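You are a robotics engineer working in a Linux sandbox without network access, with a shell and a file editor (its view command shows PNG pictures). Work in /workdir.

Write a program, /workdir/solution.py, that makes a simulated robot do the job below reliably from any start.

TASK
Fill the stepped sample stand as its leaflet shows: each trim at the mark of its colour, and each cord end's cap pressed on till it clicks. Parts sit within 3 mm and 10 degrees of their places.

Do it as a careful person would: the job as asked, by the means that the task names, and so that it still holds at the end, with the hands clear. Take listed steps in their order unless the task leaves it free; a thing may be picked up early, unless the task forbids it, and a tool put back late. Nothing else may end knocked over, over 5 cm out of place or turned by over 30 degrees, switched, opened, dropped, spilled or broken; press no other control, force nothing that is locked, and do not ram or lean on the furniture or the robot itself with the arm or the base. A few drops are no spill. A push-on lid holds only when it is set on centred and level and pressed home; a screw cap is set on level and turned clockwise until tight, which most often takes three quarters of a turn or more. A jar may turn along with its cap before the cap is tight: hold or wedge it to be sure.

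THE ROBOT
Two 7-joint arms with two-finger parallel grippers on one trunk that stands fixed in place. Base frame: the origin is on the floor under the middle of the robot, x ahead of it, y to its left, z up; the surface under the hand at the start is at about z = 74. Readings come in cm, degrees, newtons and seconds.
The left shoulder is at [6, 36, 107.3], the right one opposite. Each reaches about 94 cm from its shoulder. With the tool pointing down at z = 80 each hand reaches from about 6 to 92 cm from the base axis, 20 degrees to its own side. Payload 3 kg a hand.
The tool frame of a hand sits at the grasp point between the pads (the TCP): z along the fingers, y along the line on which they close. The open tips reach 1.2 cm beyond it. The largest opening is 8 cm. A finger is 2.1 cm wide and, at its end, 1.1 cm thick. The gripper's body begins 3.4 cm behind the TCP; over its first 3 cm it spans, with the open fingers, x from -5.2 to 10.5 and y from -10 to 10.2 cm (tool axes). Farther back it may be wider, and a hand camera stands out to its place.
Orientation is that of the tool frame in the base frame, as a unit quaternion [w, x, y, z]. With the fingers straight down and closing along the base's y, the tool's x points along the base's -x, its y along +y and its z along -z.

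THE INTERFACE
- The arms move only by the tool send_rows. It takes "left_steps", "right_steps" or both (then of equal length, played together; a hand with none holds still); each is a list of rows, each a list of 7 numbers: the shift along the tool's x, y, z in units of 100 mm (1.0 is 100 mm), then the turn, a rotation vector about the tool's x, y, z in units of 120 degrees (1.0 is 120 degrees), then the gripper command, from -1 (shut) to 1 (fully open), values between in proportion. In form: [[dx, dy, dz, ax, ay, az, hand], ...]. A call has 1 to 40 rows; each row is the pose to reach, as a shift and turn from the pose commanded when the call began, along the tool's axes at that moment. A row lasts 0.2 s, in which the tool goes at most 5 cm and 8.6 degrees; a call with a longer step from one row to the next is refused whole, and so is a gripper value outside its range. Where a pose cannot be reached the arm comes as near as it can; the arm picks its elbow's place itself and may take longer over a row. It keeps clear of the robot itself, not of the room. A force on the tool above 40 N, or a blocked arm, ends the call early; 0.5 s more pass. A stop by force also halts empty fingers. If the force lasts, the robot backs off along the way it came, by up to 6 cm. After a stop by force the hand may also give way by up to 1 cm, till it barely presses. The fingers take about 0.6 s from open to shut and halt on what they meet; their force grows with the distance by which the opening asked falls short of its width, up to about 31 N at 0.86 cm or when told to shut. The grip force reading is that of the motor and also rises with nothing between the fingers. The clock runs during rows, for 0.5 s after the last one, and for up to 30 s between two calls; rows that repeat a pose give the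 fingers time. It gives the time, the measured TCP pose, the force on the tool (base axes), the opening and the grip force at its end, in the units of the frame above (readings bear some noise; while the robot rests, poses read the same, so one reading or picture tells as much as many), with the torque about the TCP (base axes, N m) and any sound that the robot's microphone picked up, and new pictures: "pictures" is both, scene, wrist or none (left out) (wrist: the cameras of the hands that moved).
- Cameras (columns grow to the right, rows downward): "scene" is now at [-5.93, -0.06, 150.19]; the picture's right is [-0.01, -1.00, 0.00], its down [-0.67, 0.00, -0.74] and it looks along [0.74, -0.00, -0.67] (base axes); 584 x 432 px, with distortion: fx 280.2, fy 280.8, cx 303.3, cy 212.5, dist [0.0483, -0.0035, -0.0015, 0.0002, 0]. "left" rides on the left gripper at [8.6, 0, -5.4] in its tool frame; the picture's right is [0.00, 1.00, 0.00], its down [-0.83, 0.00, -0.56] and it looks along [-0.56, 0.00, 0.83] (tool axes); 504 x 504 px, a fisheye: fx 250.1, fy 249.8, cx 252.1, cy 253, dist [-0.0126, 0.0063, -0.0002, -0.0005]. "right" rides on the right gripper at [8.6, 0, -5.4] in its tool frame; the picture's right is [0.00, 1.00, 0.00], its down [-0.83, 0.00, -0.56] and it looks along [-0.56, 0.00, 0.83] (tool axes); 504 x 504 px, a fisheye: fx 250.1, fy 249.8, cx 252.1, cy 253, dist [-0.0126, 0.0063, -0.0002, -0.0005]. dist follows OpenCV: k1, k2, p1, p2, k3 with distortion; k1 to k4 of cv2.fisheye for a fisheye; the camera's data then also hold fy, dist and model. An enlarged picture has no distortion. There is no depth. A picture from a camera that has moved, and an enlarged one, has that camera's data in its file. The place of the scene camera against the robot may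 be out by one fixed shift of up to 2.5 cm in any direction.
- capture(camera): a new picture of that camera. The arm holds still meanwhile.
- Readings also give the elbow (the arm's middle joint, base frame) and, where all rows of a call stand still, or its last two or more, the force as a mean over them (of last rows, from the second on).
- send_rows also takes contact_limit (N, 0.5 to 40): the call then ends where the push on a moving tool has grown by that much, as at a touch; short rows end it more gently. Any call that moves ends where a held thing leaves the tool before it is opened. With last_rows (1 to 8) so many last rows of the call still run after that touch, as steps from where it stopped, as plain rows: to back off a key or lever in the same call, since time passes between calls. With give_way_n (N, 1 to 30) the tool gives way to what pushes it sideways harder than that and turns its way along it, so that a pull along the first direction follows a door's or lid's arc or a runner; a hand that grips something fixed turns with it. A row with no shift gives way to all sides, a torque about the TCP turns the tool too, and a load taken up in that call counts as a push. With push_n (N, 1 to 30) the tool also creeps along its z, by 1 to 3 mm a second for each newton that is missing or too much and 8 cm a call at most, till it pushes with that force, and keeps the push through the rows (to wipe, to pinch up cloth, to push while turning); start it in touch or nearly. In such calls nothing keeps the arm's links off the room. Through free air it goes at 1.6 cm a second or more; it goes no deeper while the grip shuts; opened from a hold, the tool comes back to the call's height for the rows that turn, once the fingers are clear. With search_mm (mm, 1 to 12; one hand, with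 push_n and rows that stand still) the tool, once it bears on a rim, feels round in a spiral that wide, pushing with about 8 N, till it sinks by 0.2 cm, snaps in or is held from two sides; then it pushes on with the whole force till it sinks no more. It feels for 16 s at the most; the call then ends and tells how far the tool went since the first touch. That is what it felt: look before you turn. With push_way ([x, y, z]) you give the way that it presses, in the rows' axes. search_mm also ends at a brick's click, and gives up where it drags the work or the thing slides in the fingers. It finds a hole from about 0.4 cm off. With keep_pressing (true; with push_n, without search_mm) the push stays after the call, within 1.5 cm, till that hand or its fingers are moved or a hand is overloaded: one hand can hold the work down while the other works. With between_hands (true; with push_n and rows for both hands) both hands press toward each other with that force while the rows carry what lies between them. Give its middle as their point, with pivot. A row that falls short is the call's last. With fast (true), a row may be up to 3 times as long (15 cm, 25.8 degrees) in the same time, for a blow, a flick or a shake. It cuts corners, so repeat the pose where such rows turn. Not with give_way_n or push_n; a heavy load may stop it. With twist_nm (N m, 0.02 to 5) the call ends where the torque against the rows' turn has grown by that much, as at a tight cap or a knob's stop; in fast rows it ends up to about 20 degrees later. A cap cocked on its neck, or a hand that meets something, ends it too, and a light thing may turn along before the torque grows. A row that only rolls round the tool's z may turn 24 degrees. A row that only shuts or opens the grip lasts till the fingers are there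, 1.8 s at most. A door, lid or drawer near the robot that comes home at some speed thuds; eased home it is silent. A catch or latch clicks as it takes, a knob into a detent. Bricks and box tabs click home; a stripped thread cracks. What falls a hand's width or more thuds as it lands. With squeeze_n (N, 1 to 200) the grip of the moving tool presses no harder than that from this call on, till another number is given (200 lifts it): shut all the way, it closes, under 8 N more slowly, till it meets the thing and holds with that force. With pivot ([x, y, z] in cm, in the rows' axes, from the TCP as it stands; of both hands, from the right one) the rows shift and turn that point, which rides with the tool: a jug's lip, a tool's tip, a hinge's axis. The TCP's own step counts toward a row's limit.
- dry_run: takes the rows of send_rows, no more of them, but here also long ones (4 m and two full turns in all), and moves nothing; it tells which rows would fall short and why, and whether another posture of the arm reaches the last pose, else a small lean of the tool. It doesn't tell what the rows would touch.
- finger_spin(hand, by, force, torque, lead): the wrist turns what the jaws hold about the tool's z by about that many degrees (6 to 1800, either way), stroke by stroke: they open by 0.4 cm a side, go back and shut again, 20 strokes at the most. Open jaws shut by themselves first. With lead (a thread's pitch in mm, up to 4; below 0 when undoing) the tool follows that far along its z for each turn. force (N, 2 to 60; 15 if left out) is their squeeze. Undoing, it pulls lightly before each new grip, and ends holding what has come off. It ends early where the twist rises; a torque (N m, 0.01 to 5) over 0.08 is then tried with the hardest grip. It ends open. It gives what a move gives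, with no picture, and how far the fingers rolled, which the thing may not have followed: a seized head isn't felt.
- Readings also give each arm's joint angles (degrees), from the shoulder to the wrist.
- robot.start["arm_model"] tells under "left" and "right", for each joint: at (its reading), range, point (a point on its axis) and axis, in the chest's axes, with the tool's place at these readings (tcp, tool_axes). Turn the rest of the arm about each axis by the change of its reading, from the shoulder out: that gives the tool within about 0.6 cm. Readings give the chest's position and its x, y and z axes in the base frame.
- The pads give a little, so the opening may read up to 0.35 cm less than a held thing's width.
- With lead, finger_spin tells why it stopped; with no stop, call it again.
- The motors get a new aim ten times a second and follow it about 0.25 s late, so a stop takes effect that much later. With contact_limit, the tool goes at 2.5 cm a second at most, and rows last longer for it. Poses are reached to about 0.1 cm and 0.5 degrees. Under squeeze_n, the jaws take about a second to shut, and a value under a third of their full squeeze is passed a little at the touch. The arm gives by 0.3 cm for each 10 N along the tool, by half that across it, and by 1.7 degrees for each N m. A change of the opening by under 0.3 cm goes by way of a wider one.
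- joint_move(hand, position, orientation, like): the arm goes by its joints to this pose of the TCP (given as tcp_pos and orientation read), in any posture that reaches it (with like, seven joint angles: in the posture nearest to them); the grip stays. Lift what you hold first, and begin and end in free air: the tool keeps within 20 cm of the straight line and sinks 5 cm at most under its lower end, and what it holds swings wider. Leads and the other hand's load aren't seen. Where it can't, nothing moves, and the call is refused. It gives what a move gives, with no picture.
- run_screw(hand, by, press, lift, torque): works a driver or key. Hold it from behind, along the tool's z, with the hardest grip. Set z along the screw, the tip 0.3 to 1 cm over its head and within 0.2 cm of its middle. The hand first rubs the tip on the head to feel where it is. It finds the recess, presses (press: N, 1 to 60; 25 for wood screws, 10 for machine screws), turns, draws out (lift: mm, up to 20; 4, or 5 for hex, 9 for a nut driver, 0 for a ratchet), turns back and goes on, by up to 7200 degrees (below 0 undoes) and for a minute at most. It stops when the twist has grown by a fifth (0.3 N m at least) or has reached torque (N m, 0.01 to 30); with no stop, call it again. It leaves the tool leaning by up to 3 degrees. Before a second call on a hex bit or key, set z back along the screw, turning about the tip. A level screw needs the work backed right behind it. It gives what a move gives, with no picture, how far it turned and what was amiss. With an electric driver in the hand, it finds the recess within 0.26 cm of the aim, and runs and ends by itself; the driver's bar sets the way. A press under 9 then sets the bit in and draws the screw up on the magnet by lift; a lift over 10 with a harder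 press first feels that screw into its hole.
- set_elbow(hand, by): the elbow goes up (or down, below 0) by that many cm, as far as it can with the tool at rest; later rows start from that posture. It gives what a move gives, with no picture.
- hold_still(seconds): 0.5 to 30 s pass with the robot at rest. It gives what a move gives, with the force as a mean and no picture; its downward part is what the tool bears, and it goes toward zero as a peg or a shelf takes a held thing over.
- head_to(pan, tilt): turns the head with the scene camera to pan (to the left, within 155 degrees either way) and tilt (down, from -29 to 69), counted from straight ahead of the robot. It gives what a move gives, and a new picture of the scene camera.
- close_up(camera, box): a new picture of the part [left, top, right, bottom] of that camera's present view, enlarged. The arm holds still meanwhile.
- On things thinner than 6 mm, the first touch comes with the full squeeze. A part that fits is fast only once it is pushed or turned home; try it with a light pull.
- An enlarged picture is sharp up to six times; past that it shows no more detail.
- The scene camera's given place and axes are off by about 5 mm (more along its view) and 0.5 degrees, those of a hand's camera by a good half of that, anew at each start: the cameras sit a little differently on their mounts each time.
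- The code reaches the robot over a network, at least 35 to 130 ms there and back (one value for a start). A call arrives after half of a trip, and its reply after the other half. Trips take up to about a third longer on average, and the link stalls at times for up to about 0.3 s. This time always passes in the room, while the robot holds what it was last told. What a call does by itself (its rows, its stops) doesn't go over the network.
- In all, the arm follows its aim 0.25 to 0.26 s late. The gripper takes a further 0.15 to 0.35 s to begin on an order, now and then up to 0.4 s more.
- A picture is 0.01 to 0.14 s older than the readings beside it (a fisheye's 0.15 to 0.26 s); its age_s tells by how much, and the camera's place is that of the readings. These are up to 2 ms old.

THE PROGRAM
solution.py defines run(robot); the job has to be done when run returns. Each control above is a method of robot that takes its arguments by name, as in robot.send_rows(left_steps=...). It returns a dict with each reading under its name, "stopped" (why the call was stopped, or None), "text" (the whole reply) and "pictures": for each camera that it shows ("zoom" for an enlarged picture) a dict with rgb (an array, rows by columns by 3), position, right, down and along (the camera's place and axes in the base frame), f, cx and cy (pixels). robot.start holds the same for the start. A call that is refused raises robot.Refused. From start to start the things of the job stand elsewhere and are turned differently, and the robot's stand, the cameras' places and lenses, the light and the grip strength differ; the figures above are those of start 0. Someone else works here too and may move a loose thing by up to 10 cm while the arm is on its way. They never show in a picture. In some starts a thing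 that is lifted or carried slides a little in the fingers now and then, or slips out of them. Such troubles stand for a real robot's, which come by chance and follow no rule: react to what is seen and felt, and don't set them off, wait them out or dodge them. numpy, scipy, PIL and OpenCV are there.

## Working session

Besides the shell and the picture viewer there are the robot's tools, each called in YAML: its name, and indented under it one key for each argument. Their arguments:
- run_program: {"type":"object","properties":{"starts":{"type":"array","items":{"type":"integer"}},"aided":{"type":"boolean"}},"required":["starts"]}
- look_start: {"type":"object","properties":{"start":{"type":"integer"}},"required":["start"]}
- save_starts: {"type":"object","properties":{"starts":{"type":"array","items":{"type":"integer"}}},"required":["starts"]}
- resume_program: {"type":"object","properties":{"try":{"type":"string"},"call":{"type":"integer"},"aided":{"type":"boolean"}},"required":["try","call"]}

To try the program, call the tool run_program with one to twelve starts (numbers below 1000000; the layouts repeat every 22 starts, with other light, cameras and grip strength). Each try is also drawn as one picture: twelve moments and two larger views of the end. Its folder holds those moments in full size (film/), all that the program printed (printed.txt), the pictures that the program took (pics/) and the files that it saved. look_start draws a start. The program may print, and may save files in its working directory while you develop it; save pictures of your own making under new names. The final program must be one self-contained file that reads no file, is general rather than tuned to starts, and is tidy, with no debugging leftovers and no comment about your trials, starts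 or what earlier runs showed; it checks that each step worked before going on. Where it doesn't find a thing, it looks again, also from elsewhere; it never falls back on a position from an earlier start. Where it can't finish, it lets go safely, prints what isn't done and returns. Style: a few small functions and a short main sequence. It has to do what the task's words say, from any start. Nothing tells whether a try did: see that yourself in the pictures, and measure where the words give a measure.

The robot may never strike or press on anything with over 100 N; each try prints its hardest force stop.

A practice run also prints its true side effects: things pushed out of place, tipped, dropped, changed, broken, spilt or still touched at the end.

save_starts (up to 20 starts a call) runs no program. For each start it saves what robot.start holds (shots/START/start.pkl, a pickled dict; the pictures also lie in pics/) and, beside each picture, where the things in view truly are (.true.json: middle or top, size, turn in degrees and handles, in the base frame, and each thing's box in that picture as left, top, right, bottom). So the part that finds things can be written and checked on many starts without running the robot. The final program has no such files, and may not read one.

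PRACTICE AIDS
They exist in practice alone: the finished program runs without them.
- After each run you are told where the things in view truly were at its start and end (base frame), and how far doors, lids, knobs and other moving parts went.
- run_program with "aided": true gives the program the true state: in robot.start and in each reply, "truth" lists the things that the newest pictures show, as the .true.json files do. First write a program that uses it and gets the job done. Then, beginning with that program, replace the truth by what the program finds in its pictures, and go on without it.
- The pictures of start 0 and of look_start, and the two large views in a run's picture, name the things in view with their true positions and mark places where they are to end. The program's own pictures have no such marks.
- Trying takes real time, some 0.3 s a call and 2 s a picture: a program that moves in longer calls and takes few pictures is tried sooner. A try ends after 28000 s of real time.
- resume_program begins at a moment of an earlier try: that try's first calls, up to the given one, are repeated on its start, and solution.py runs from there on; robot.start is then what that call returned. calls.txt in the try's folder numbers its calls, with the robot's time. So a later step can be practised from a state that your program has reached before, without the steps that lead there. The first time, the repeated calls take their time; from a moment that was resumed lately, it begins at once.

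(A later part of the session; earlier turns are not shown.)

```bash
cd /workdir; wc -l dev/sol.py solution.py; cmp dev/sol.py dev/sol_v10.py; ls runs | tail -20; sed -n 1,420p dev/sol.py
```

```text
  1197 dev/sol.py
  1317 solution.py
  2514 total
035_start52
035_start53
035_start54
035_start55
036_start1
036_start10
036_start5
036_start7
037_start56
037_start57
037_start58
037_start59
037_start60
037_start61
037_start62
037_start63
037_start66
037_start67
037_start68
037_start69
"""Fills the stepped sample stand: D-rings, sliders, bells, caps and beads, each at the mark of its colour.

Lengths are in cm and angles in degrees. A pose is a 4 x 4 matrix. A part's own frame has its origin at
the foot, z up, and y along the width on which the fingers close.
"""
from contextlib import suppress
from itertools import product

import cv2
import numpy as np
from numpy.linalg import inv, norm
from scipy import ndimage
from scipy.optimize import least_squares
from scipy.spatial import ConvexHull
from scipy.spatial.transform import Rotation

# The stand's frame: x forward, y left, z up, from the middle of its front row of marks.
MARKS = np.array([[11.7, y, 3.2] for y in (11.0, 4.6, -2.4, -10.0)] + [[6.2, y, 1.6] for y in (9.0, 0.6, -8.4)]
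                 + [[0.0, y, 0.0] for y in (12.2, 7.4, 2.6, -2.6, -7.4, -12.2)])
STEP_EDGES, STAND_HALF_WIDTH = (-0.85, 4.9, 10.45, 15.9), 14.9
TABLE_X, TABLE_Z, STEP_HEIGHT, BOARD_HEIGHT = (55, 95), 74.0, 1.6, 0.9
# Least and greatest hue, and least saturation.
HUES = {"red": (-14, 9, 0.3), "orange": (10, 23, 0.45), "yellow": (36, 62, 0.38), "green": (90, 175, 0.2),
        "blue": (220, 243, 0.3), "purple": (247, 295, 0.24)}
WOOD = (22, 37, 0.22)
PIXELS = 24  # to the centimetre, in the crops that outlines are fitted to
HOVER, HIGH = 3.8, 95.0  # the hand's height over a grip, and the level at which it is free to swing round
LOOKOUTS = np.array([(72, 31), (72, -27), (68, 2), (68, 16), (68, -12), (83, 9), (83, -7), (86, 31), (86, -27),
                     (70, 50), (70, -44)])
TRIES, DRAGS = 10, 4  # for each part
PLAY, LEAST_PLAY = 1.2, 0.8  # by how much the open fingers are wider than a part
TIGHT, HOPELESS, PINNED = -0.3, -1.5, -2.5  # merits of a grip, or of a way out


class Trouble(Exception):
    """A step did not work out."""


# ---------------------------------------------------------------- geometry

def turn(*vector):
    return Rotation.from_rotvec(vector, degrees=True).as_matrix()


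def rotvec(frame):
    return Rotation.from_matrix(frame[:3, :3]).as_rotvec(degrees=True)


def pose(position=(0, 0, 0), rotation=np.eye(3)):
    return np.block([[rotation, np.reshape(position, (3, 1))], [np.zeros(3), 1]])


def spun(angle):
    return pose(rotation=turn(0, 0, angle))


def raised(frame, by):
    return pose((0, 0, by)) @ frame


def placed(frame, points):
    return points @ frame[:3, :3].T + frame[:3, 3]


def heading(frame):
    return np.degrees(np.arctan2(-frame[0, 1], frame[1, 1]))


def level(stand, points):
    """The height of the table, or of the stand's step, under the points."""
    x, y, _ = placed(inv(stand), points).T
    return stand[2, 3] + STEP_HEIGHT * (np.searchsorted(STEP_EDGES, x) % 4 * (abs(y) < STAND_HALF_WIDTH) - 1)


def tool(position, yaw=0, pitch=0):
    """A hand that points down, leaning forward by `pitch`, with its camera on the far side."""
    return pose(position, turn(0, 0, yaw) @ turn(0, -pitch, 0) @ np.diag([1, -1, -1]))


# ---------------------------------------------------------------- the parts

def bar(y0, y1, z0, z1):
    return [(y0, z0), (y1, z0), (y1, z1), (y0, z1)]


def block(low, high):
    return np.stack(np.meshgrid(*zip(low, high)), -1).reshape(1, 8, 3)


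STEPS = np.vstack([block((front, -STAND_HALF_WIDTH, -STEP_HEIGHT), (back, STAND_HALF_WIDTH, k * STEP_HEIGHT))
                   for k, (front, back) in enumerate(zip(STEP_EDGES, STEP_EDGES[1:]))])
RISERS = np.vstack([block((x - 0.2, y, z - STEP_HEIGHT), (x + 0.2, -y, z)) for x, y, z in STEPS[:, 1]])
FLANK = np.maximum(STEPS, (-np.inf, STAND_HALF_WIDTH - 0.2, -np.inf))
SITES = [pose((x, y, -STEP_HEIGHT)) for x in (-7, -10, -13) for y in sorted(range(-12, 13, 2), key=abs)]  # on the table


def slab(*outlines):
    """The convex pieces of a flat part, from their outlines (y, z)."""
    return np.array([[(x, y, z) for y, z in outline for x in (-0.25, 0.25)] for outline in outlines])


def lathe(*profile):
    """The convex pieces of a round part, from its profile (radius, z)."""
    t = np.linspace(0, 2 * np.pi, 20, endpoint=False)
    hoops = [np.c_[r * np.cos(t), r * np.sin(t), z + 0 * t] for r, z in profile]
    return np.array([np.vstack(pair) for pair in zip(hoops, hoops[1:])])


def d_ring(width):
    a, b, t = width / 2, 0.275 + 0.425 * width, np.linspace(0, np.pi, 11)
    outer, inner = (np.c_[(a - d) * np.cos(t), 1 + (b - d) * np.sin(t)] for d in (0, 0.5))
    return slab(bar(-a, a, 0, 0.5), bar(-a, 0.5 - a, 0, 1), bar(a - 0.5, a, 0, 1),
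                *([outer[k], outer[k + 1], inner[k + 1], inner[k]] for k in range(10)))


def slider(width):
    a = width / 2
    return slab(bar(-a, 0.5 - a, 0, 2.9), bar(a - 0.5, a, 0, 2.9), *(bar(-a, a, z, z + 0.5) for z in (0, 1.2, 2.4)))


class Part:
    """`seat` is its place from its mark, and `entry` how far it goes in there. The fingers stay `low` over its foot
    when it stands, and take it by its `waist` when it lies. It is `upset` once it has been lost hold or track of,
    and `stranded` while it lies, or stands hemmed in, so that it cannot go straight home."""

    def __init__(self, kind, shape, mark, colours, seat, entry, low, waist):
        self.kind, self.shape, self.colour, self.home = kind, shape, colours[mark], pose(MARKS[mark] + seat)
        self.entry, self.low, self.waist = entry, low, waist
        self.depth, self.width, self.height = np.ptp(shape, axis=(0, 1))
        self.flat, self.middle = self.depth < 1, np.array([0, 0, self.height / 2])
        self.pose, self.sunk, self.whereabouts = None, 0.0, LOOKOUTS[0 if self.flat else 2 if kind == "bead" else 1]
        self.on_stand = self.done = self.upset = self.stranded = False
        self.tries, self.drags, self.past_grips = 0, 0, []

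    def __str__(self):
        return f"{self.colour} {self.kind}"

    def showing(self):
        """The shape without what a collar hides of it."""
        return np.maximum(self.shape, [-np.inf, -np.inf, self.sunk])

    def span(self, grip):
        """How far the fingers stand apart in that grip."""
        return np.ptp(self.shape @ grip[:3, 1])

    def upended(self, frame):
        return frame @ pose(2 * self.middle, turn(0, 180, 0))

    def alike(self, frame):
        """The poses in which it looks the same as in that one."""
        ends = [frame] + [self.upended(frame)] * (self.kind in ("slider", "bead"))
        return [end @ spun(angle) for end in ends for angle in np.arange(0, 360, 180 if self.flat else 7.5)]

    def holder(self):
        """Points on the collar or pin that it stands in."""
        if self.flat:
            along = np.linspace(-1, 1, 11) * (self.width / 2 + 0.35)
            return np.array(list(product((-0.55, 0, 0.55), along, (0, self.entry))))
        radius = 0.25 if self.kind == "bead" else 1.1
        return lathe((radius, 0), (radius, self.entry / 2), (radius, self.entry)).reshape(-1, 3)


def list_parts(colours):
    """All the parts, in the order of the leaflet."""
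    bell = lathe((0.8, 0), (0.8, 0.7), (1.1, 1.55), (1.1, 2.7))
    cap = lathe((0.8, 0), (0.8, 0.5), (1.08, 0.55), (1.08, 1.35), (0.9, 1.65), (0.4, 1.8))
    bead = lathe((0.8, 0), (1.15, 0.6), (1.15, 1.6), (0.8, 2.2))
    slot = (1.92, 0, 0)
    return ([Part("D-ring", d_ring(w), k, colours, slot, 0.7, 0.95, 1.0) for k, w in enumerate((3, 3.5, 4.2, 5))]
            + [Part("slider", slider(w), k, colours, slot, 0.7, 1.2, 2.2) for k, w in enumerate((3.5, 4.2, 5), 4)]
            + [Part("bell", bell, k, colours, (2.23, 0, 0), 0.8, 1.35, 2.1) for k in (7, 8, 9)]
            + [Part("cap", cap, k, colours, (2.28, 0, 2.2), 0.5, 1.15, 1.45) for k in (7, 8, 9)]
            + [Part("bead", bead, k, colours, (2.28, 0, 0), 1.65, 0.7, 1.5) for k in (10, 11, 12)])


# ---------------------------------------------------------------- pictures

class View:
    """A picture and its camera, corrected for the camera's seat on the hand and its colour cast."""

    def __init__(self, picture, mount=np.zeros(6), balance=1.0, fingers=None):
        axes = np.array([picture[k] for k in ("right", "down", "along")], float)
        self.picture, self.rgb, self.fingers = picture, np.float32(picture["rgb"] * balance), fingers
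        self.eye = np.array(picture["position"], float) + mount[:3] @ axes
        self.axes = turn(*mount[3:]) @ axes

    def project(self, points):
        c, q = self.picture, (points - self.eye) @ self.axes.T
        if c.get("model") == "fisheye":
            r = np.maximum(np.hypot(q[..., 0], q[..., 1]), 1e-9)
            t = np.arctan2(r, q[..., 2])
            scale = t * np.polyval([*c["dist"][3::-1], 1], t * t) / r
        else:
            scale = 1 / np.maximum(q[..., 2], 1e-3)
        return q[..., :2] * scale[..., None] * [c["f"], c.get("fy", c["f"])] + [c["cx"] - 0.5, c["cy"] - 0.5]

    def sample(self, points, image=None):
        """The colours at these points, or the values of an image that goes with the picture."""
        image, outside = (self.rgb, (160, 160, 160)) if image is None else (image, 0)
        return cv2.remap(image, np.float32(self.project(points)), None, cv2.INTER_LINEAR, borderValue=outside)

    def crop(self, centre, radius):
        """An undistorted view of what lies within `radius` of a point."""
        distance, half = norm(centre - self.eye), int(radius * PIXELS)
        along = (centre - self.eye) / distance
        right = np.cross(self.axes[1], along)
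        right /= norm(right)
        down, steps = np.cross(along, right), (np.arange(-half, half)[:, None] + 0.5) / PIXELS
        return View(dict(rgb=self.sample(centre + steps * right + steps[:, None] * down), position=self.eye,
                         right=right, down=down, along=along, f=distance * PIXELS, cx=half, cy=half),
                    fingers=self.fingers)

    def silhouette(self, *shapes):
        """How much of each pixel the shapes cover."""
        height, width = self.rgb.shape[:2]
        mask = np.zeros((3 * height, 3 * width), np.uint8)
        for shape in shapes:
            for piece in np.int32(np.round(np.clip(self.project(shape), -2000, 2000) * 48 + 16)):
                cv2.fillConvexPoly(mask, cv2.convexHull(piece), 255, cv2.LINE_8, 4)
        return cv2.resize(mask, (width, height), interpolation=cv2.INTER_AREA) / np.float32(255)

    def likeness(self, colour):
        """How much each pixel looks like that colour, from 0 to 1."""
        rgb = cv2.GaussianBlur(self.rgb, (0, 0), 0.7)
        hue, saturation, value = cv2.split(cv2.cvtColor(rgb, cv2.COLOR_RGB2HSV))
        if colour == "black":
            red, green, blue = cv2.split(rgb)
            usual = np.percentile(value + 0.6 * np.maximum(blue - red, 0), 60) + 1
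            margins = [(0.72 - value / usual) / 0.15, (0.17 - (red - blue) / usual) / 0.06,
                       (0.075 - (blue - red) / usual) / 0.03,
                       (0.3 - abs(2 * green - red - blue) / (value + 5)) / 0.1]
        else:
            low, high, least = HUES.get(colour, WOOD)
            hue = (hue + 40) % 360 - 40
            margins = [(hue - low) / 4, (high - hue) / 4, (saturation - least) / 0.1]
        return np.float32(np.clip(0.5 + np.min(margins, 0), 0, 1))


def search_stand(view, guess, reach, swing):
    """The stand's pose near a guess at which its marks are most vivid against their sides."""
    vivid = np.ptp(view.rgb, axis=2) / (view.rgb.max(2) + 20)
    dx, dy = np.meshgrid(np.arange(-reach, reach, 0.25), np.arange(-reach, reach, 0.4))
    shifts, best = np.stack([dx, dy, 0 * dx], -1), (-np.inf, guess)
    for yaw in np.arange(-swing, swing + 0.1, 1.5):
        stand, score = guess @ spun(yaw), 0
        for mark in MARKS:
            middle, *sides = (view.sample(placed(stand, mark + [0, y, 0]) + shifts, vivid) for y in (0, -1.9, 1.9))
            score = score + middle - np.maximum(*sides)
        k = np.unravel_index(score.argmax(), score.shape)
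        if score[k] > best[0]:
            best = (score[k], pose(shifts[k]) @ stand)
    return best[1]


def see_marks(view, stand):
    """The marks that show whole: number -> (pixel of the middle, colour, colour of the stand beside it)."""
    x, y = np.meshgrid(np.linspace(-0.88, 0.88, 45), np.linspace(-1.8, 1.8, 91), indexing="ij")
    grid, found = np.stack([x, y, 0 * x], -1), {}
    for number, mark in enumerate(MARKS):
        points = placed(stand, mark + grid)
        patch = view.sample(points)
        ink, ground = np.median(patch[18:27, 35:56], (0, 1)), np.median(patch[:, [0, -1]], (0, 1))
        contrast = ink - ground
        labels = ndimage.label((patch - ground) @ contrast > contrast @ contrast / 2)[0]
        inside = labels == labels[22, 45]
        size = np.sqrt(12 * grid[inside].var(0))[:2]
        if norm(contrast) > 30 and (np.abs(size - (1.0, 2.14)) < (0.12, 0.17)).all():
            found[number] = (view.project(points[inside].mean(0)), ink, ground)
    return found


def mark_errors(view, stand, found):
    """By how many centimetres, across the view, the marks lie off their places."""
    points = placed(stand, MARKS[list(found)])
    scale = norm(points - view.eye, axis=1, keepdims=True) / view.picture["f"]
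    return (view.project(points) - [mark[0] for mark in found.values()]) * scale


def name_colour(rgb):
    hue, saturation, _ = cv2.cvtColor(np.float32([[rgb]]), cv2.COLOR_RGB2HSV)[0, 0]
    nearest = min(HUES, key=lambda name: abs((hue - np.mean(HUES[name][:2]) + 180) % 360 - 180))
    return nearest if saturation > 0.25 else "black"


def overlap(crops, pieces):
    """How well a shape covers its colour in the crops, from 0 to 1."""
    scores = []
    for view, seen, care in crops:
        mask = view.silhouette(pieces)
        near = cv2.dilate(mask, np.ones((PIXELS, PIXELS)))
        scores.append((mask * seen * care).sum() / ((np.maximum(mask, seen * near) * care).sum() + 50))
    return np.mean(scores)


def offset(crops, pieces):
    """The way from a shape to the coloured patch round it, going by their middles in the crops."""
    slopes, offsets = [], []
    for view, seen, care in crops:
        mask, middle = view.silhouette(pieces), pieces.mean((0, 1))
        patch = seen * cv2.dilate(mask, np.ones((PIXELS, PIXELS)))
        offsets += list(np.subtract(*(ndimage.center_of_mass(m * care + 1e-9)[::-1] for m in (patch, mask))))
        slopes += list((view.project(middle + np.eye(3)) - view.project(middle)).T)
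    return np.linalg.lstsq(slopes, offsets, rcond=None)[0]


def shows_plug(view, top):
    """Whether the cap under a point stands on its head: from above, a dark ring then shows round its plug."""
    radius, angle = np.meshgrid(np.arange(0.3, 1.01, 0.07), np.linspace(0, 2 * np.pi, 36))
    light = view.sample(top + np.stack([radius * np.cos(angle), radius * np.sin(angle), 0 * radius], -1)).sum(2)
    banks = np.minimum(np.maximum.accumulate(light, 1), np.maximum.accumulate(light[:, ::-1], 1)[:, ::-1])
    return np.median((banks - light).max(1)) > 0.1 * light[:, 0].mean()


def fit(crops, shape, start, slack, blurs=(6, 3, 1.5)):
    """Moves a shape from `start` till its outline matches. `slack`: its likely shift and turn, on level axes."""
    free, slack, steps = np.flatnonzero(slack), np.array(slack, float), np.array([0.025, 0.025, 0.025, 1, 1, 1])
    middle = pose(placed(start, shape.mean((0, 1)))) @ spun(heading(start))

    def frame(x):
        return middle @ pose(x[:3], turn(*x[3:])) @ inv(middle) @ start

    def errors(x, blur):
        pieces = placed(frame(x), shape)
        return np.concatenate([cv2.GaussianBlur((view.silhouette(pieces) - seen) * care, (0, 0), blur)[::2, ::2].ravel()
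                               for view, seen, care in crops] + [x[free] / slack[free]])

    x = np.zeros(6)
    for blur in np.repeat(blurs, 3):
        slopes = np.array([errors(x + d, blur) - errors(x - d, blur) for d in np.diag(steps)[free] * blur]).T
        x[free] -= np.linalg.lstsq(slopes, errors(x, blur), rcond=None)[0] * steps[free] * blur * 2
    return frame(x), overlap(crops, placed(frame(x), shape))


def fit_fallen(crops, part, spot):
    """The pose of a part that may lie any way up, and how well that matches."""
    def guess(rotation):
        frame = pose(spot, rotation) @ pose(-part.middle)
        return pose(np.clip(offset(crops, placed(frame, part.shape)), -1, 1)) @ frame

    def start(tilt):
        guesses = [guess(turn(0, 0, yaw) @ turn(*tilt)) for yaw in range(0, 360, 15)]
        return max(guesses, key=lambda frame: overlap(crops, placed(frame, part.shape)))

    tilts = [(0, angle, 0) for angle in range(0, 181, 30)] + [(angle, 0, 0) for angle in (45, 90, 135) if part.flat]
    fits = [fit(crops, part.shape, start(tilt), (1, 1, 1, 30, 30, 30), (8, 4, 2)) for tilt in tilts]
    return max(fits, key=lambda result: result[1])


# ---------------------------------------------------------------- one arm

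class Arm:
    """An arm with its hand camera. `stand` is where this arm's own readings put the stand."""

    def __init__(self, robot, side):
        self.robot, self.side, self.sign = robot, side, 1 if side == "left" else -1
        self.reply, self.shoulder = robot.start, np.array([6, 36 * self.sign, 107.3])
        self.aim, self.opening, self.span, self.heard = self.pose, 8.0, 0.0, ""
        self.mount, self.balance, self.stand = np.zeros(6), np.ones(3), None

    @property
    def pose(self):
        w, x, y, z = self.reply[self.side + "_orientation"]
        return pose(self.reply[self.side + "_tcp_pos"], Rotation.from_quat([x, y, z, w]).as_matrix())

    @property
    def gap(self):
        return self.reply[self.side + "_finger_gap"]

    @property
    def force(self):
        return np.array(self.reply[self.side + "_ft_force"])

    def move(self, *targets, step=4.0, opening=None, rest=1, **options):
        """Goes straight through the poses; tells whether it got to the last."""
        self.opening = self.opening if opening is None else opening
        path = [self.aim]
        for target, step in zip(targets, np.broadcast_to(step, len(targets))):
            last, way = path[-1], inv(path[-1]) @ target
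            count = int(max(norm(way[:3, 3]) / step, norm(rotvec(way)) / 8)) + 1
            path += [last @ pose(way[:3, 3] * k, turn(*rotvec(way) * k)) for k in np.arange(1, count + 1) / count]
        path, size = path[1:] + path[-1:] * rest, 40 if options else 22
        return all(self.send(path[first:first + size], options) for first in range(0, len(path), size))

    def rows(self, path):
        ways = [inv(self.aim) @ target for target in path]
        return {self.side + "_steps": [np.r_[way[:3, 3] / 10, rotvec(way) / 120, self.opening / 4 - 1].round(6).tolist()
                                       for way in ways]}

    def send(self, path, options):
        """Plays the poses as rows, and keeps track of the pose that the arm is left aiming at."""
        self.reply = self.robot.send_rows(**self.rows(path), **options)
        self.heard += "".join(line for line in self.reply["text"].splitlines() if line.startswith("heard"))
        error = inv(path[-1]) @ self.pose
        strayed = norm(error[:3, 3]) > 0.8 or norm(rotvec(error)) > 1.5
        self.aim = self.pose if strayed or options else path[-1]
        return not self.reply["stopped"]

    def ease(self, target, limit):
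        """Comes down on a pose gently. After such a move the reading tells well what the arm is aiming at."""
        return self.move(raised(target, 0.7), target, step=(0.35, 0.1), rest=0, contact_limit=limit)

    def touch_down(self, clear, most):
        """Goes down, slowly after the `clear` way, till it touches something; tells whether it did."""
        path = raised(self.aim, -clear), raised(self.aim, -most)
        return not self.move(*path, step=(0.2, 0.08), rest=0, contact_limit=3)

    def push(self, target, force, **options):
        """Goes slowly to a pose while pressing down."""
        self.move(target, step=0.25, push_n=force, push_way=(-self.aim[2, :3]).tolist(), **options)

    def holds(self):
        return self.opening == 0 and self.gap > max(self.span - 0.6, 0.2)

    def let_go(self):
        self.move(self.aim, opening=self.span + 0.9, rest=2)
        self.move(raised(self.aim, HOVER), step=1.5)

    def reaches(self, path):
        return "every row is in reach" in self.robot.dry_run(**self.rows(path))["text"]
```

```bash
cd /workdir; sed -n 420,820p dev/sol.py
```

```text
    def rise(self):
        """Goes up into free air, if need be with the hand more in line with the forearm."""
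        (x, y, _), rotation = self.aim[:3, 3], self.aim[:3, :3]
        forearm = self.aim[:3, 3] - self.reply[self.side + "_elbow"]
        lean = np.degrees(np.cross(rotation[:, 2], forearm / norm(forearm)))
        for share in (0, 0.5, 1, 1.5):
            path = [pose((ahead, y, HIGH), turn(*lean * share) @ rotation) for ahead in (x, min(x, 72))]
            if self.reaches(path):
                break
        self.move(*path)
        if self.pose[2, 3] < HIGH - 4:
            raise Trouble("the arm cannot rise")

    def unwind(self, target):
        """Rises and goes by the joints towards a pose, into a posture that leaves the wrist room to all sides."""
        self.rise()
        steeper = turn(*np.degrees(np.cross(target[:3, 2], (0, 0, -0.6)))) @ target[:3, :3]
        roll = float(44 + self.sign * heading(target @ spun(180))) % 360 - 209
        for x, y in ((min(target[0, 3], 72), target[1, 3]), (62, 20 * self.sign)):
            with suppress(self.robot.Refused):
                self.reply = self.robot.joint_move(
                    hand=self.side, position=[float(x), float(y), HIGH], like=[0, 35, 0, 110, 0, 25, min(roll, 115)],
                    orientation=np.roll(Rotation.from_matrix(steeper).as_quat(), 1).tolist())
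                self.aim = self.pose
                return

    def go_over(self, target, height, options):
        """Goes up to that height, across and down to a pose, if the arm can as it stands; tells whether it did."""
        path = [raised(end, max(height - end[2, 3], 0)) for end in (self.aim, target)] + [target]
        if height < HIGH and norm(rotvec(inv(self.aim) @ target)) > 75 or not self.reaches(path):
            return False
        for way in (path, [target], [target]):
            if not self.move(*way, **options):
                raise Trouble(self.reply["stopped"])
            miss = norm(self.aim[:3, 3] - target[:3, 3])
            if not 0.4 < miss < 2.5:
                break
        return miss <= 0.4

    def travel(self, target, height, **options):
        """Goes to a pose, keeping the TCP at that height or over it on the way."""
        if not self.go_over(target, height, options):
            self.unwind(target)
            if not self.go_over(target, HIGH, options):
                raise Trouble("out of reach")

    def hang_over(self, x, y, z):
        """Brings the open hand to a point, leaning the more the farther out that is, so that the wrist stays bent."""
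        pitch = 1.15 * (norm((x, y) - self.shoulder[:2]) - 42) + 0.8 * (z - 91)
        self.travel(tool((x, y, z), 0, np.clip(pitch, 5, 42)), min(z, 88), opening=8, rest=2)

    def park(self):
        self.hang_over(62, 44 * self.sign, HIGH)

    def view(self, picture):
        a = self.gap / 2
        fingers = np.vstack([block((-1.2, side * (a - 0.1), -1), (1.2, side * (a + 1.5), 1.35)) for side in (-1, 1)])
        return View(picture, self.mount, self.balance, placed(self.pose, fingers))

    def look(self):
        return self.view(self.robot.capture(camera=self.side)["pictures"][self.side])

    def zoom(self, view, centre, radius):
        """An enlarged picture of that part of the present view."""
        half = view.picture["f"] * radius / norm(centre - view.eye)
        middle = np.clip(view.project(centre), half, np.array(view.rgb.shape[1::-1]) - half)
        reply = self.robot.close_up(camera=self.side, box=[int(v) for v in (*middle - half, *middle + half)])
        return self.view(reply["pictures"]["zoom"])

    def spare_reach(self, frames):
        """By how much the arm could stretch further at these poses."""
        offset = frames[..., :3, 3] - self.shoulder
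        along = (offset * frames[..., :3, 2]).sum(-1)
        return 71.9 - np.hypot(along - 20.7, np.sqrt((offset ** 2).sum(-1) - along ** 2) - 8.8)

    def find_stand(self):
        for x, y in ((75, 9), (68, 2), (76, 18), (60, 12)):
            self.travel(tool((x, y * self.sign, 92)) @ spun(180), HIGH)
            view = self.look()
            stand = search_stand(view, pose((x, 0, TABLE_Z + STEP_HEIGHT)), 14, 21)
            if len(see_marks(view, stand)) >= 5:
                return view, stand
        raise Trouble("the stand is not to be seen")

    def calibrate(self):
        """Finds the stand, and the camera's seat and cast, from views on both sides of a half turn of the wrist."""
        view, stand = self.find_stand()
        pictures, side = [view.picture], self.sign
        for x, y, z, yaw, pitch, roll in ((-1, 3, 12, -30, 5, 180), (-9, 12, 17, 0, 0, 90), (0, 7, 13, 0, 15, 0),
                                          (2, 1, 12, -35, 30, 0), (3, 3, 11, 5, 55, 0)):
            self.move(stand @ tool((x, y * side, z), yaw * side, pitch) @ spun(-roll * side), rest=2)
            pictures.append(self.look().picture)

        def errors(x):
            marks = [mark_errors(View(p, x[:6]), stand @ pose(x[6:9], turn(0, 0, x[9])), found) for p, found in seen]
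            return np.r_[np.vstack(marks).ravel(), x[:6] * 0.15, x[8] * 0.5]

        x, self.stand = np.zeros(10), None
        for _ in range(3):
            views = [View(picture, self.mount) for picture in pictures]
            seen = [(v.picture, see_marks(v, search_stand(v, stand, 2.5, 1.5) if self.stand is None else self.stand))
                    for v in views]
            seen = [(picture, found) for picture, found in seen if len(found) >= 3]
            if len(seen) < 3:
                raise Trouble("too few marks show")
            x = least_squares(errors, x, loss="soft_l1", f_scale=0.05).x
            self.mount, self.stand = x[:6], stand @ pose(x[6:9], turn(0, 0, x[9]))
        white = np.median([mark[2] for _, found in seen for mark in found.values()], 0)
        self.balance = white.mean() / white
        return [(number, mark[1] * self.balance) for _, found in seen for number, mark in found.items()]

    def see_stand(self, view, spot):
        """The stand's pose as this very view has it, going most by the marks near a spot; None if it does not show."""
        for reach, swing, least in ((0, 0, 4), (1.5, 3, 4), (13, 30, 5), (0, 0, 3)):
            stand = search_stand(view, self.stand, reach, swing) if reach else self.stand
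            found = see_marks(view, stand)
            if len(found) >= least:
                break
        else:
            return None
        weights = 1 / (1 + norm(placed(stand, MARKS[list(found)]) - spot, axis=1, keepdims=True) / 8)

        def errors(x):
            return np.r_[(mark_errors(view, stand @ pose(x[:3], turn(0, 0, x[3])), found) * weights).ravel(),
                         x * (0.05, 0.05, 0.2, 0.03)]

        x = least_squares(errors, np.zeros(4), loss="soft_l1", f_scale=0.03).x
        return stand @ pose(x[:3], turn(0, 0, x[3]))


# ---------------------------------------------------------------- the job

def grip_on(part, pitch):
    """The hand's pose on an upright part, with the pads' lowest corner in its middle plane."""
    return tool((0, 0, part.low), 0, pitch) @ pose((1.05, 0, -1.2))


def side_grip(part, pitch):
    """The hand's pose on a part that lies, with the pads' deepest corner nearly through to its far side."""
    angle, edge = np.radians(pitch), 1.05 if pitch > 90 else -1.05
    z = part.waist + np.clip((0.45 if part.flat else 1) * (np.tan(angle) - 1 / np.tan(angle)) / 2, -1.05, 1.05)
    if pitch > 90:
        z = min(z, part.height - 0.15 - 2.1 * np.sin(angle))
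    return tool((part.depth / 2 - 0.1, 0, z), 0, pitch) @ pose((edge, 0, -1.2))


def end_grip(part, pitch, side):
    """As `side_grip`, but from the left or the right, with the fingers on the part's foot and top."""
    return pose(part.middle, turn(90 * side, 0, 0)) @ pose((0, 0, -part.waist)) @ side_grip(part, pitch)


def face_grip(part, roll):
    """The hand's pose on a part's front and back, coming that far round from its top."""
    way = turn(roll, 0, 0)
    return pose(part.middle, way) @ tool((0, 0, ((part.shape - part.middle) @ way[:, 2]).max() - 0.1), 90)


def face_grips(part, roll):
    """The grips on a part's front and back round about that roll, each with its cost."""
    return [(face_grip(part, roll + more), abs(more) / 200) for more in range(-75, 76, 15)]


def lying_grips(part):
    """The grips on a part that lies, each with its cost. A flat one may also be taken askew, as it comes round when
    the fingers close, and a round one by its upper half alone."""
    grips = [(side_grip(part, pitch), abs(pitch - 90) / 200) for pitch in (59, 70, 90, 110, 125, 134)]
    grips += [(end_grip(part, pitch, side), 0.6 - pitch / 200) for pitch in (45, 60, 75, 90) for side in (-1, 1)]
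    skews = [pose(part.middle, turn(angle, 0, 0)) @ pose(-part.middle) for angle in (-30, -15, 15, 30)]
    grips += ([(skew @ grip, cost + norm(rotvec(skew)) / 100) for grip, cost in grips for skew in skews] if part.flat
              else [(grip @ pose((0, 0, -0.7)), cost + 0.2) for grip, cost in grips])
    return [(grip @ spun(roll), cost) for grip, cost in grips for roll in (0, 180)]


def pinches(part):
    """The grips from above that just take in a part's two outermost points, however it lies, each with its cost."""
    for yaw, pitch, roll in product(range(-180, 180, 10), (0, 15, 30, 42, 52), (0, -15, 15)):
        hand = inv(part.pose) @ tool((0, 0, 0), yaw, pitch) @ pose(rotation=turn(roll, 0, 0))
        points = placed(inv(hand), part.shape.reshape(-1, 3))
        sides = [points[out > out.max() - 0.08] for out in (-points[:, 1], points[:, 1])]
        ends = np.array([side[side[:, 2].argmin()] for side in sides])
        (x, y, _), (across, span, deep) = ends.mean(0), np.ptp(ends, axis=0)
        skew, room = np.hypot(across, deep) / span, 0.7 - across / 2
        if skew < 0.4 and room > 0:
            for more, depth in product((-room, 0, room), (0.3, 0.6)):
                cost = 0.2 + skew / 2 - depth / 3 + abs(more) / 10
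                yield hand @ pose((x + more, y, ends[:, 2].max() + depth - 1.2)), cost


def hand_boxes(width):
    """One half of a hand that is open by that width and about to close: finger (three boxes), body, back and camera."""
    a = width / 2 - 0.6
    return np.array([[(-1.05, a, 0.2), (1.05, a + 1.8, 1.2)], [(-1.05, a, -1.2), (1.05, a + 2.4, 0.2)],
                     [(-1.3, a, -3.4), (1.3, a + 3.2, -1.2)], [(-3.2, -1, -12), (3.2, 10.2, -3.3)],
                     [(-5.2, -1, -8.3), (0, 4, -4.5)], [(0, -1, -8), (9.8, 3, -4.85)]])


def clearance(hand, width, points):
    """The least distance between a hand and the points; under 0 if they reach into it."""
    boxes = hand_boxes(width)
    local = placed(inv(hand), points[norm(points - hand[:3, 3], axis=1) < 14])[:, None]
    local[..., 1] = np.abs(local[..., 1])
    beyond = np.maximum(boxes[:, 0] - local, local - boxes[:, 1])
    return (norm(np.maximum(beyond, 0), axis=-1) + np.minimum(beyond.max(-1), 0)).min(initial=9)


def headroom(hand, width, stand):
    """The least height of a hand over the table and the steps. The fingertips, which may touch, count as higher."""
    corners = np.vstack([block(*box)[0] for box in hand_boxes(width)])
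    corners = placed(hand, np.vstack([corners, corners * (1, -1, 1)]))
    return (corners[:, 2] - level(stand, corners) + 0.5 * (np.arange(96) % 48 < 16)).min()


def merit_of(option):
    return round(option[0], 3)


class Job:
    def __init__(self, robot):
        self.arms = [Arm(robot, "left"), Arm(robot, "right")]
        self.busy, self.parts, self.colours, self.woodwork = None, [], [], []

    def use(self, arm):
        if self.busy not in (None, arm):
            self.busy.park()
        self.busy = arm
        return arm

    def others(self, part):
        """The other parts whose place is known."""
        return [other for other in self.parts if other is not part and other.pose is not None]

    def read_stand(self):
        inks = []
        for arm in self.arms:
            arm.move(pose((55, 40 * arm.sign, 100), arm.aim[:3, :3]))
        for arm in self.arms[::-1]:
            inks += self.use(arm).calibrate()
        if len({number for number, _ in inks}) < len(MARKS):
            raise Trouble("not all the marks can be read")
        self.colours = [name_colour(np.median([ink for n, ink in inks if n == k], 0)) for k in range(len(MARKS))]
        self.parts = list_parts(self.colours)

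    def follow_stand(self, arm, view, spot):
        """Keeps up with the stand, which is loose, and with what is on it; gives its pose as the view has it."""
        stand = arm.see_stand(view, spot)
        if stand is None:
            return arm.stand
        shift = raised(stand, arm.stand[2, 3] - stand[2, 3]) @ inv(arm.stand)
        for other in self.arms:
            other.stand = shift @ other.stand
        for part in self.parts:
            if part.on_stand:
                part.pose = shift @ part.pose
        return stand

    def mishap(self, part, trouble):
        """Notes what went wrong with a part, and drops the places of the loose ones near it, which may have moved."""
        print(f"{part}: {trouble}")
        part.upset, part.on_stand, part.done = True, False, False
        for other in self.parts:
            if not other.on_stand and other.tries < TRIES and norm(other.whereabouts - part.whereabouts) < 25:
                other.pose = None

    # ------------------------------------------------------------ finding parts

    def masks(self, arm, view, part, *hidden):
        """Where a view shows the part's colour, and where that tells something: not on its like that is known."""
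        known = [placed(arm.stand, mark + block((-0.7, -1.3, 0), (0.7, 1.3, 0)))
                 for mark, colour in zip(MARKS, self.colours) if colour == part.colour]
        if part.colour == "black":
            aside = placed(inv(arm.stand), view.eye)[1] / (STAND_HALF_WIDTH - 1)
            flanks = [FLANK * (1, side, 1) for side in (-1, 1) if side * aside > 1]
            known += [view.fingers] + [placed(arm.stand, shaded) for shaded in (RISERS, *flanks)]
            known += [placed(arm.stand @ other.home, other.holder()[None] * (1.35, 1.35 - 0.28 * other.flat, 1.15))
                      for other in self.parts if other.kind != "cap"]
        known += [placed(arm.stand @ other.home, other.shape * (1.05, 1.05, 1)) if other.done
                  else placed(other.pose, other.shape * (1.15, 1.15, 1.05))
                  for other in self.others(part) if other.colour == part.colour]
        return view, view.likeness(part.colour), 1 - view.silhouette(*known, *hidden)

    def crops(self, arm, views, part, spot):
        """The masks round a spot, without what nearer parts hide of it, or the stand if it lies beside that."""
        def hidden(view):
            here, there = placed(inv(arm.stand), np.array([view.eye, spot]))[:, 1]
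            nearer = [placed(other.pose, other.showing()) for other in self.others(part)
                      if norm(placed(other.pose, other.middle) - view.eye) < norm(spot - view.eye) - 1]
            return nearer + [placed(arm.stand, STEPS)] * bool(here * np.sign(there) < STAND_HALF_WIDTH < abs(there))

        return [self.masks(arm, view.crop(spot, part.width / 2 + 1.5), part, *hidden(view)) for view in views]

    def support(self, arm, views, spot):
        """The height on which a thing at that spot rests, and whether that is a board's."""
        z, t = level(arm.stand, spot), np.linspace(0, 2 * np.pi, 40)
        around = np.c_[spot[0] + 1.8 * np.cos(t), spot[1] + 1.8 * np.sin(t), z + BOARD_HEIGHT + 0 * t][None]
        wooden = z < TABLE_Z + 1 and np.mean([view.sample(around, view.likeness("wood")) for view in views]) > 0.3
        return z + BOARD_HEIGHT * wooden, wooden

    def spots(self, arm, views, part, centre, reach):
        """The middles of the patches on which all views agree that they have the part's colour."""
        low, high = centre[:2] - reach, centre[:2] + reach
        axes = np.arange(*np.clip((low[0], high[0]), *TABLE_X), 0.2), np.arange(low[1], high[1], 0.2)
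        grid = np.stack(np.meshgrid(*axes, TABLE_Z + np.arange(0.1, 8.5, 0.25), indexing="ij"), -1)
        votes = [view.sample(grid.reshape(len(grid), -1, 3), seen * care)
                 for view, seen, care in (self.masks(arm, view, part) for view in views)]
        labels = ndimage.label(np.min(votes, 0).reshape(grid.shape[:3]) > 0.5, np.ones((3, 3, 3)))[0]
        sizes = np.bincount(labels.ravel())
        return [grid[labels == k].mean(0) for k in np.argsort(-sizes) if 30 < sizes[k] < 14000 and k]

    def match(self, arm, views, part, spot):
        """The upright pose in which the part best explains the patch at a spot: (score, pose, depth in a collar)."""
        crops = self.crops(arm, views, part, spot)
        z, wooden = self.support(arm, views, spot)
        part.sunk = 0.6 if wooden and part.kind not in ("cap", "bead") else 0.0
        ray = spot - np.mean([view.eye for view in views], 0)
        spot = spot + ray * (z + (part.sunk + part.height) / 2 - spot[2]) / ray[2]
        guesses = [pose((*spot[:2], z), turn(0, 0, yaw)) for yaw in (range(-90, 90, 12) if part.flat else [0])]
        start = max(guesses, key=lambda guess: overlap(crops, placed(guess, part.showing())))
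        frame, score = fit(crops, part.showing(), start, (1, 1, 0, 0, 0, 20 * part.flat), (6, 2))
        if not part.flat:  # a bell and its cap differ more in height than in outline
            score -= np.clip(abs(offset(crops, placed(frame, part.showing()))[2] - 0.2) - 0.35, 0, 1) / 2
        return score, frame, part.sunk

    def match_any_way(self, arm, views, part, spot):
        """As `match`, but the part may also have fallen over."""
        upright = self.match(arm, views, part, spot)
        crops = self.crops(arm, views, part, spot)
        frame, score = fit_fallen(crops, part, spot)
        score, frame, sunk = upright if upright[0] > score - 0.04 else (score, frame, 0.0)
        if part.kind == "cap" and abs(frame[2, 2]) > 0.87:
            if shows_plug(views[1], placed(frame, part.middle) + (0, 0, 0.6)) == (frame[2, 2] > 0):
                frame = part.upended(frame)
        return score, frame, sunk

    def vacant(self, spot):
        return all(norm(placed(part.pose, part.middle) - spot) > 1.45 for part in self.parts if part.pose is not None)

    def note(self, matches):
        """Takes the good matches for the parts' poses: first those that bear out a former place, then the best."""
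        def order(match):
            part, score, frame, _ = match
            return norm(frame[:2, 3] - part.whereabouts) > 0.5, -score

        for part, score, frame, sunk in sorted(matches, key=order):
            least = 0.6 if part.upset and part.colour == "black" else 0.65
            if score > least and part.pose is None and self.vacant(placed(frame, part.middle)):
                part.pose, part.sunk, part.whereabouts = frame, sunk, frame[:2, 3]
                part.stranded = max(other[2, 2] for other in part.alike(frame)) < 0.87
                part.upset |= part.stranded

    def note_boards(self, arm, views, spot):
        """Takes what shows of a board round a spot for an obstacle, halfway up its thickness."""
        x, y = np.meshgrid(*spot[:2, None] + np.arange(-5, 5, 0.4))
        tops = np.stack([x, y, 0 * x + arm.stand[2, 3] - STEP_HEIGHT + BOARD_HEIGHT], -1)
        wooden = np.median([view.sample(tops, view.likeness("wood")) for view in views], 0) > 0.5
        self.woodwork.append(tops[wooden] - (0, 0, BOARD_HEIGHT / 2))

    def inspect(self, arm, wanted, spot):
        """Looks closely at a spot from three sides, for the wanted part or a missing one of its colour."""
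        views = []
        for offset in ((-11, -12), (-5, 0), (-11, 12)):
            arm.hang_over(*spot[:2] + offset, TABLE_Z + 12)
            view = arm.look()
            if abs(spot[1] - arm.stand[1, 3]) < STAND_HALF_WIDTH + 3:
                self.follow_stand(arm, view, spot)
            views.append(arm.zoom(view, spot, wanted.width / 2 + 2.5))
        self.note_boards(arm, views, spot)
        spot = [*self.spots(arm, views, wanted, spot, (4, 4)), spot][0]
        self.note([(part, *self.match_any_way(arm, views, part, spot)) for part in self.parts
                   if part.pose is None and part.colour == wanted.colour])

    def survey(self, wanted, centre, back, least):
        """Looks round a spot from two sides for all parts whose place is not known, and closer at what has the
        `least` likeness to the wanted one."""
        arm, views = self.use(self.arms[int(centre[1] < 0)]), []
        for aside in (-6, 6):
            arm.hang_over(centre[0] - back, centre[1] + aside, TABLE_Z + 17.5)
            views.append(arm.look())
        spots = {part: self.spots(arm, views, part, centre, (19, 14)) for part in self.parts if part.pose is None}
        self.note([(part, *self.match(arm, views, part, spot))
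                   for part in spots if not part.upset for spot in spots[part]])
        hunches = [(self.match_any_way(arm, views, wanted, spot)[0], spot) for spot in spots[wanted][:12]
                   if wanted.pose is None and self.vacant(spot)]
        for score, spot in sorted(hunches, key=lambda hunch: -hunch[0]):
            if score > least and wanted.pose is None:
                with suppress(Trouble):
                    self.inspect(arm, wanted, spot)

    def find(self, part):
        """Searches the table for a part, outwards from where it was last; then again, harder and from elsewhere."""
        for back, least in ((9, 0.68 if part.colour == "black" else 0.45), (3, 0.4)):
            for centre in sorted(LOOKOUTS, key=lambda centre: norm(centre - part.whereabouts)):
                with suppress(Trouble):
                    self.survey(part, centre, back, least)
                if part.pose is not None:
                    return
        print(f"{part}: it is not to be seen")
        part.tries = TRIES

    def close_look(self, arm, view, part, guess, slack):
        """A part's pose in an enlarged picture, and how well that matches. A held one must not have swung round."""
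```

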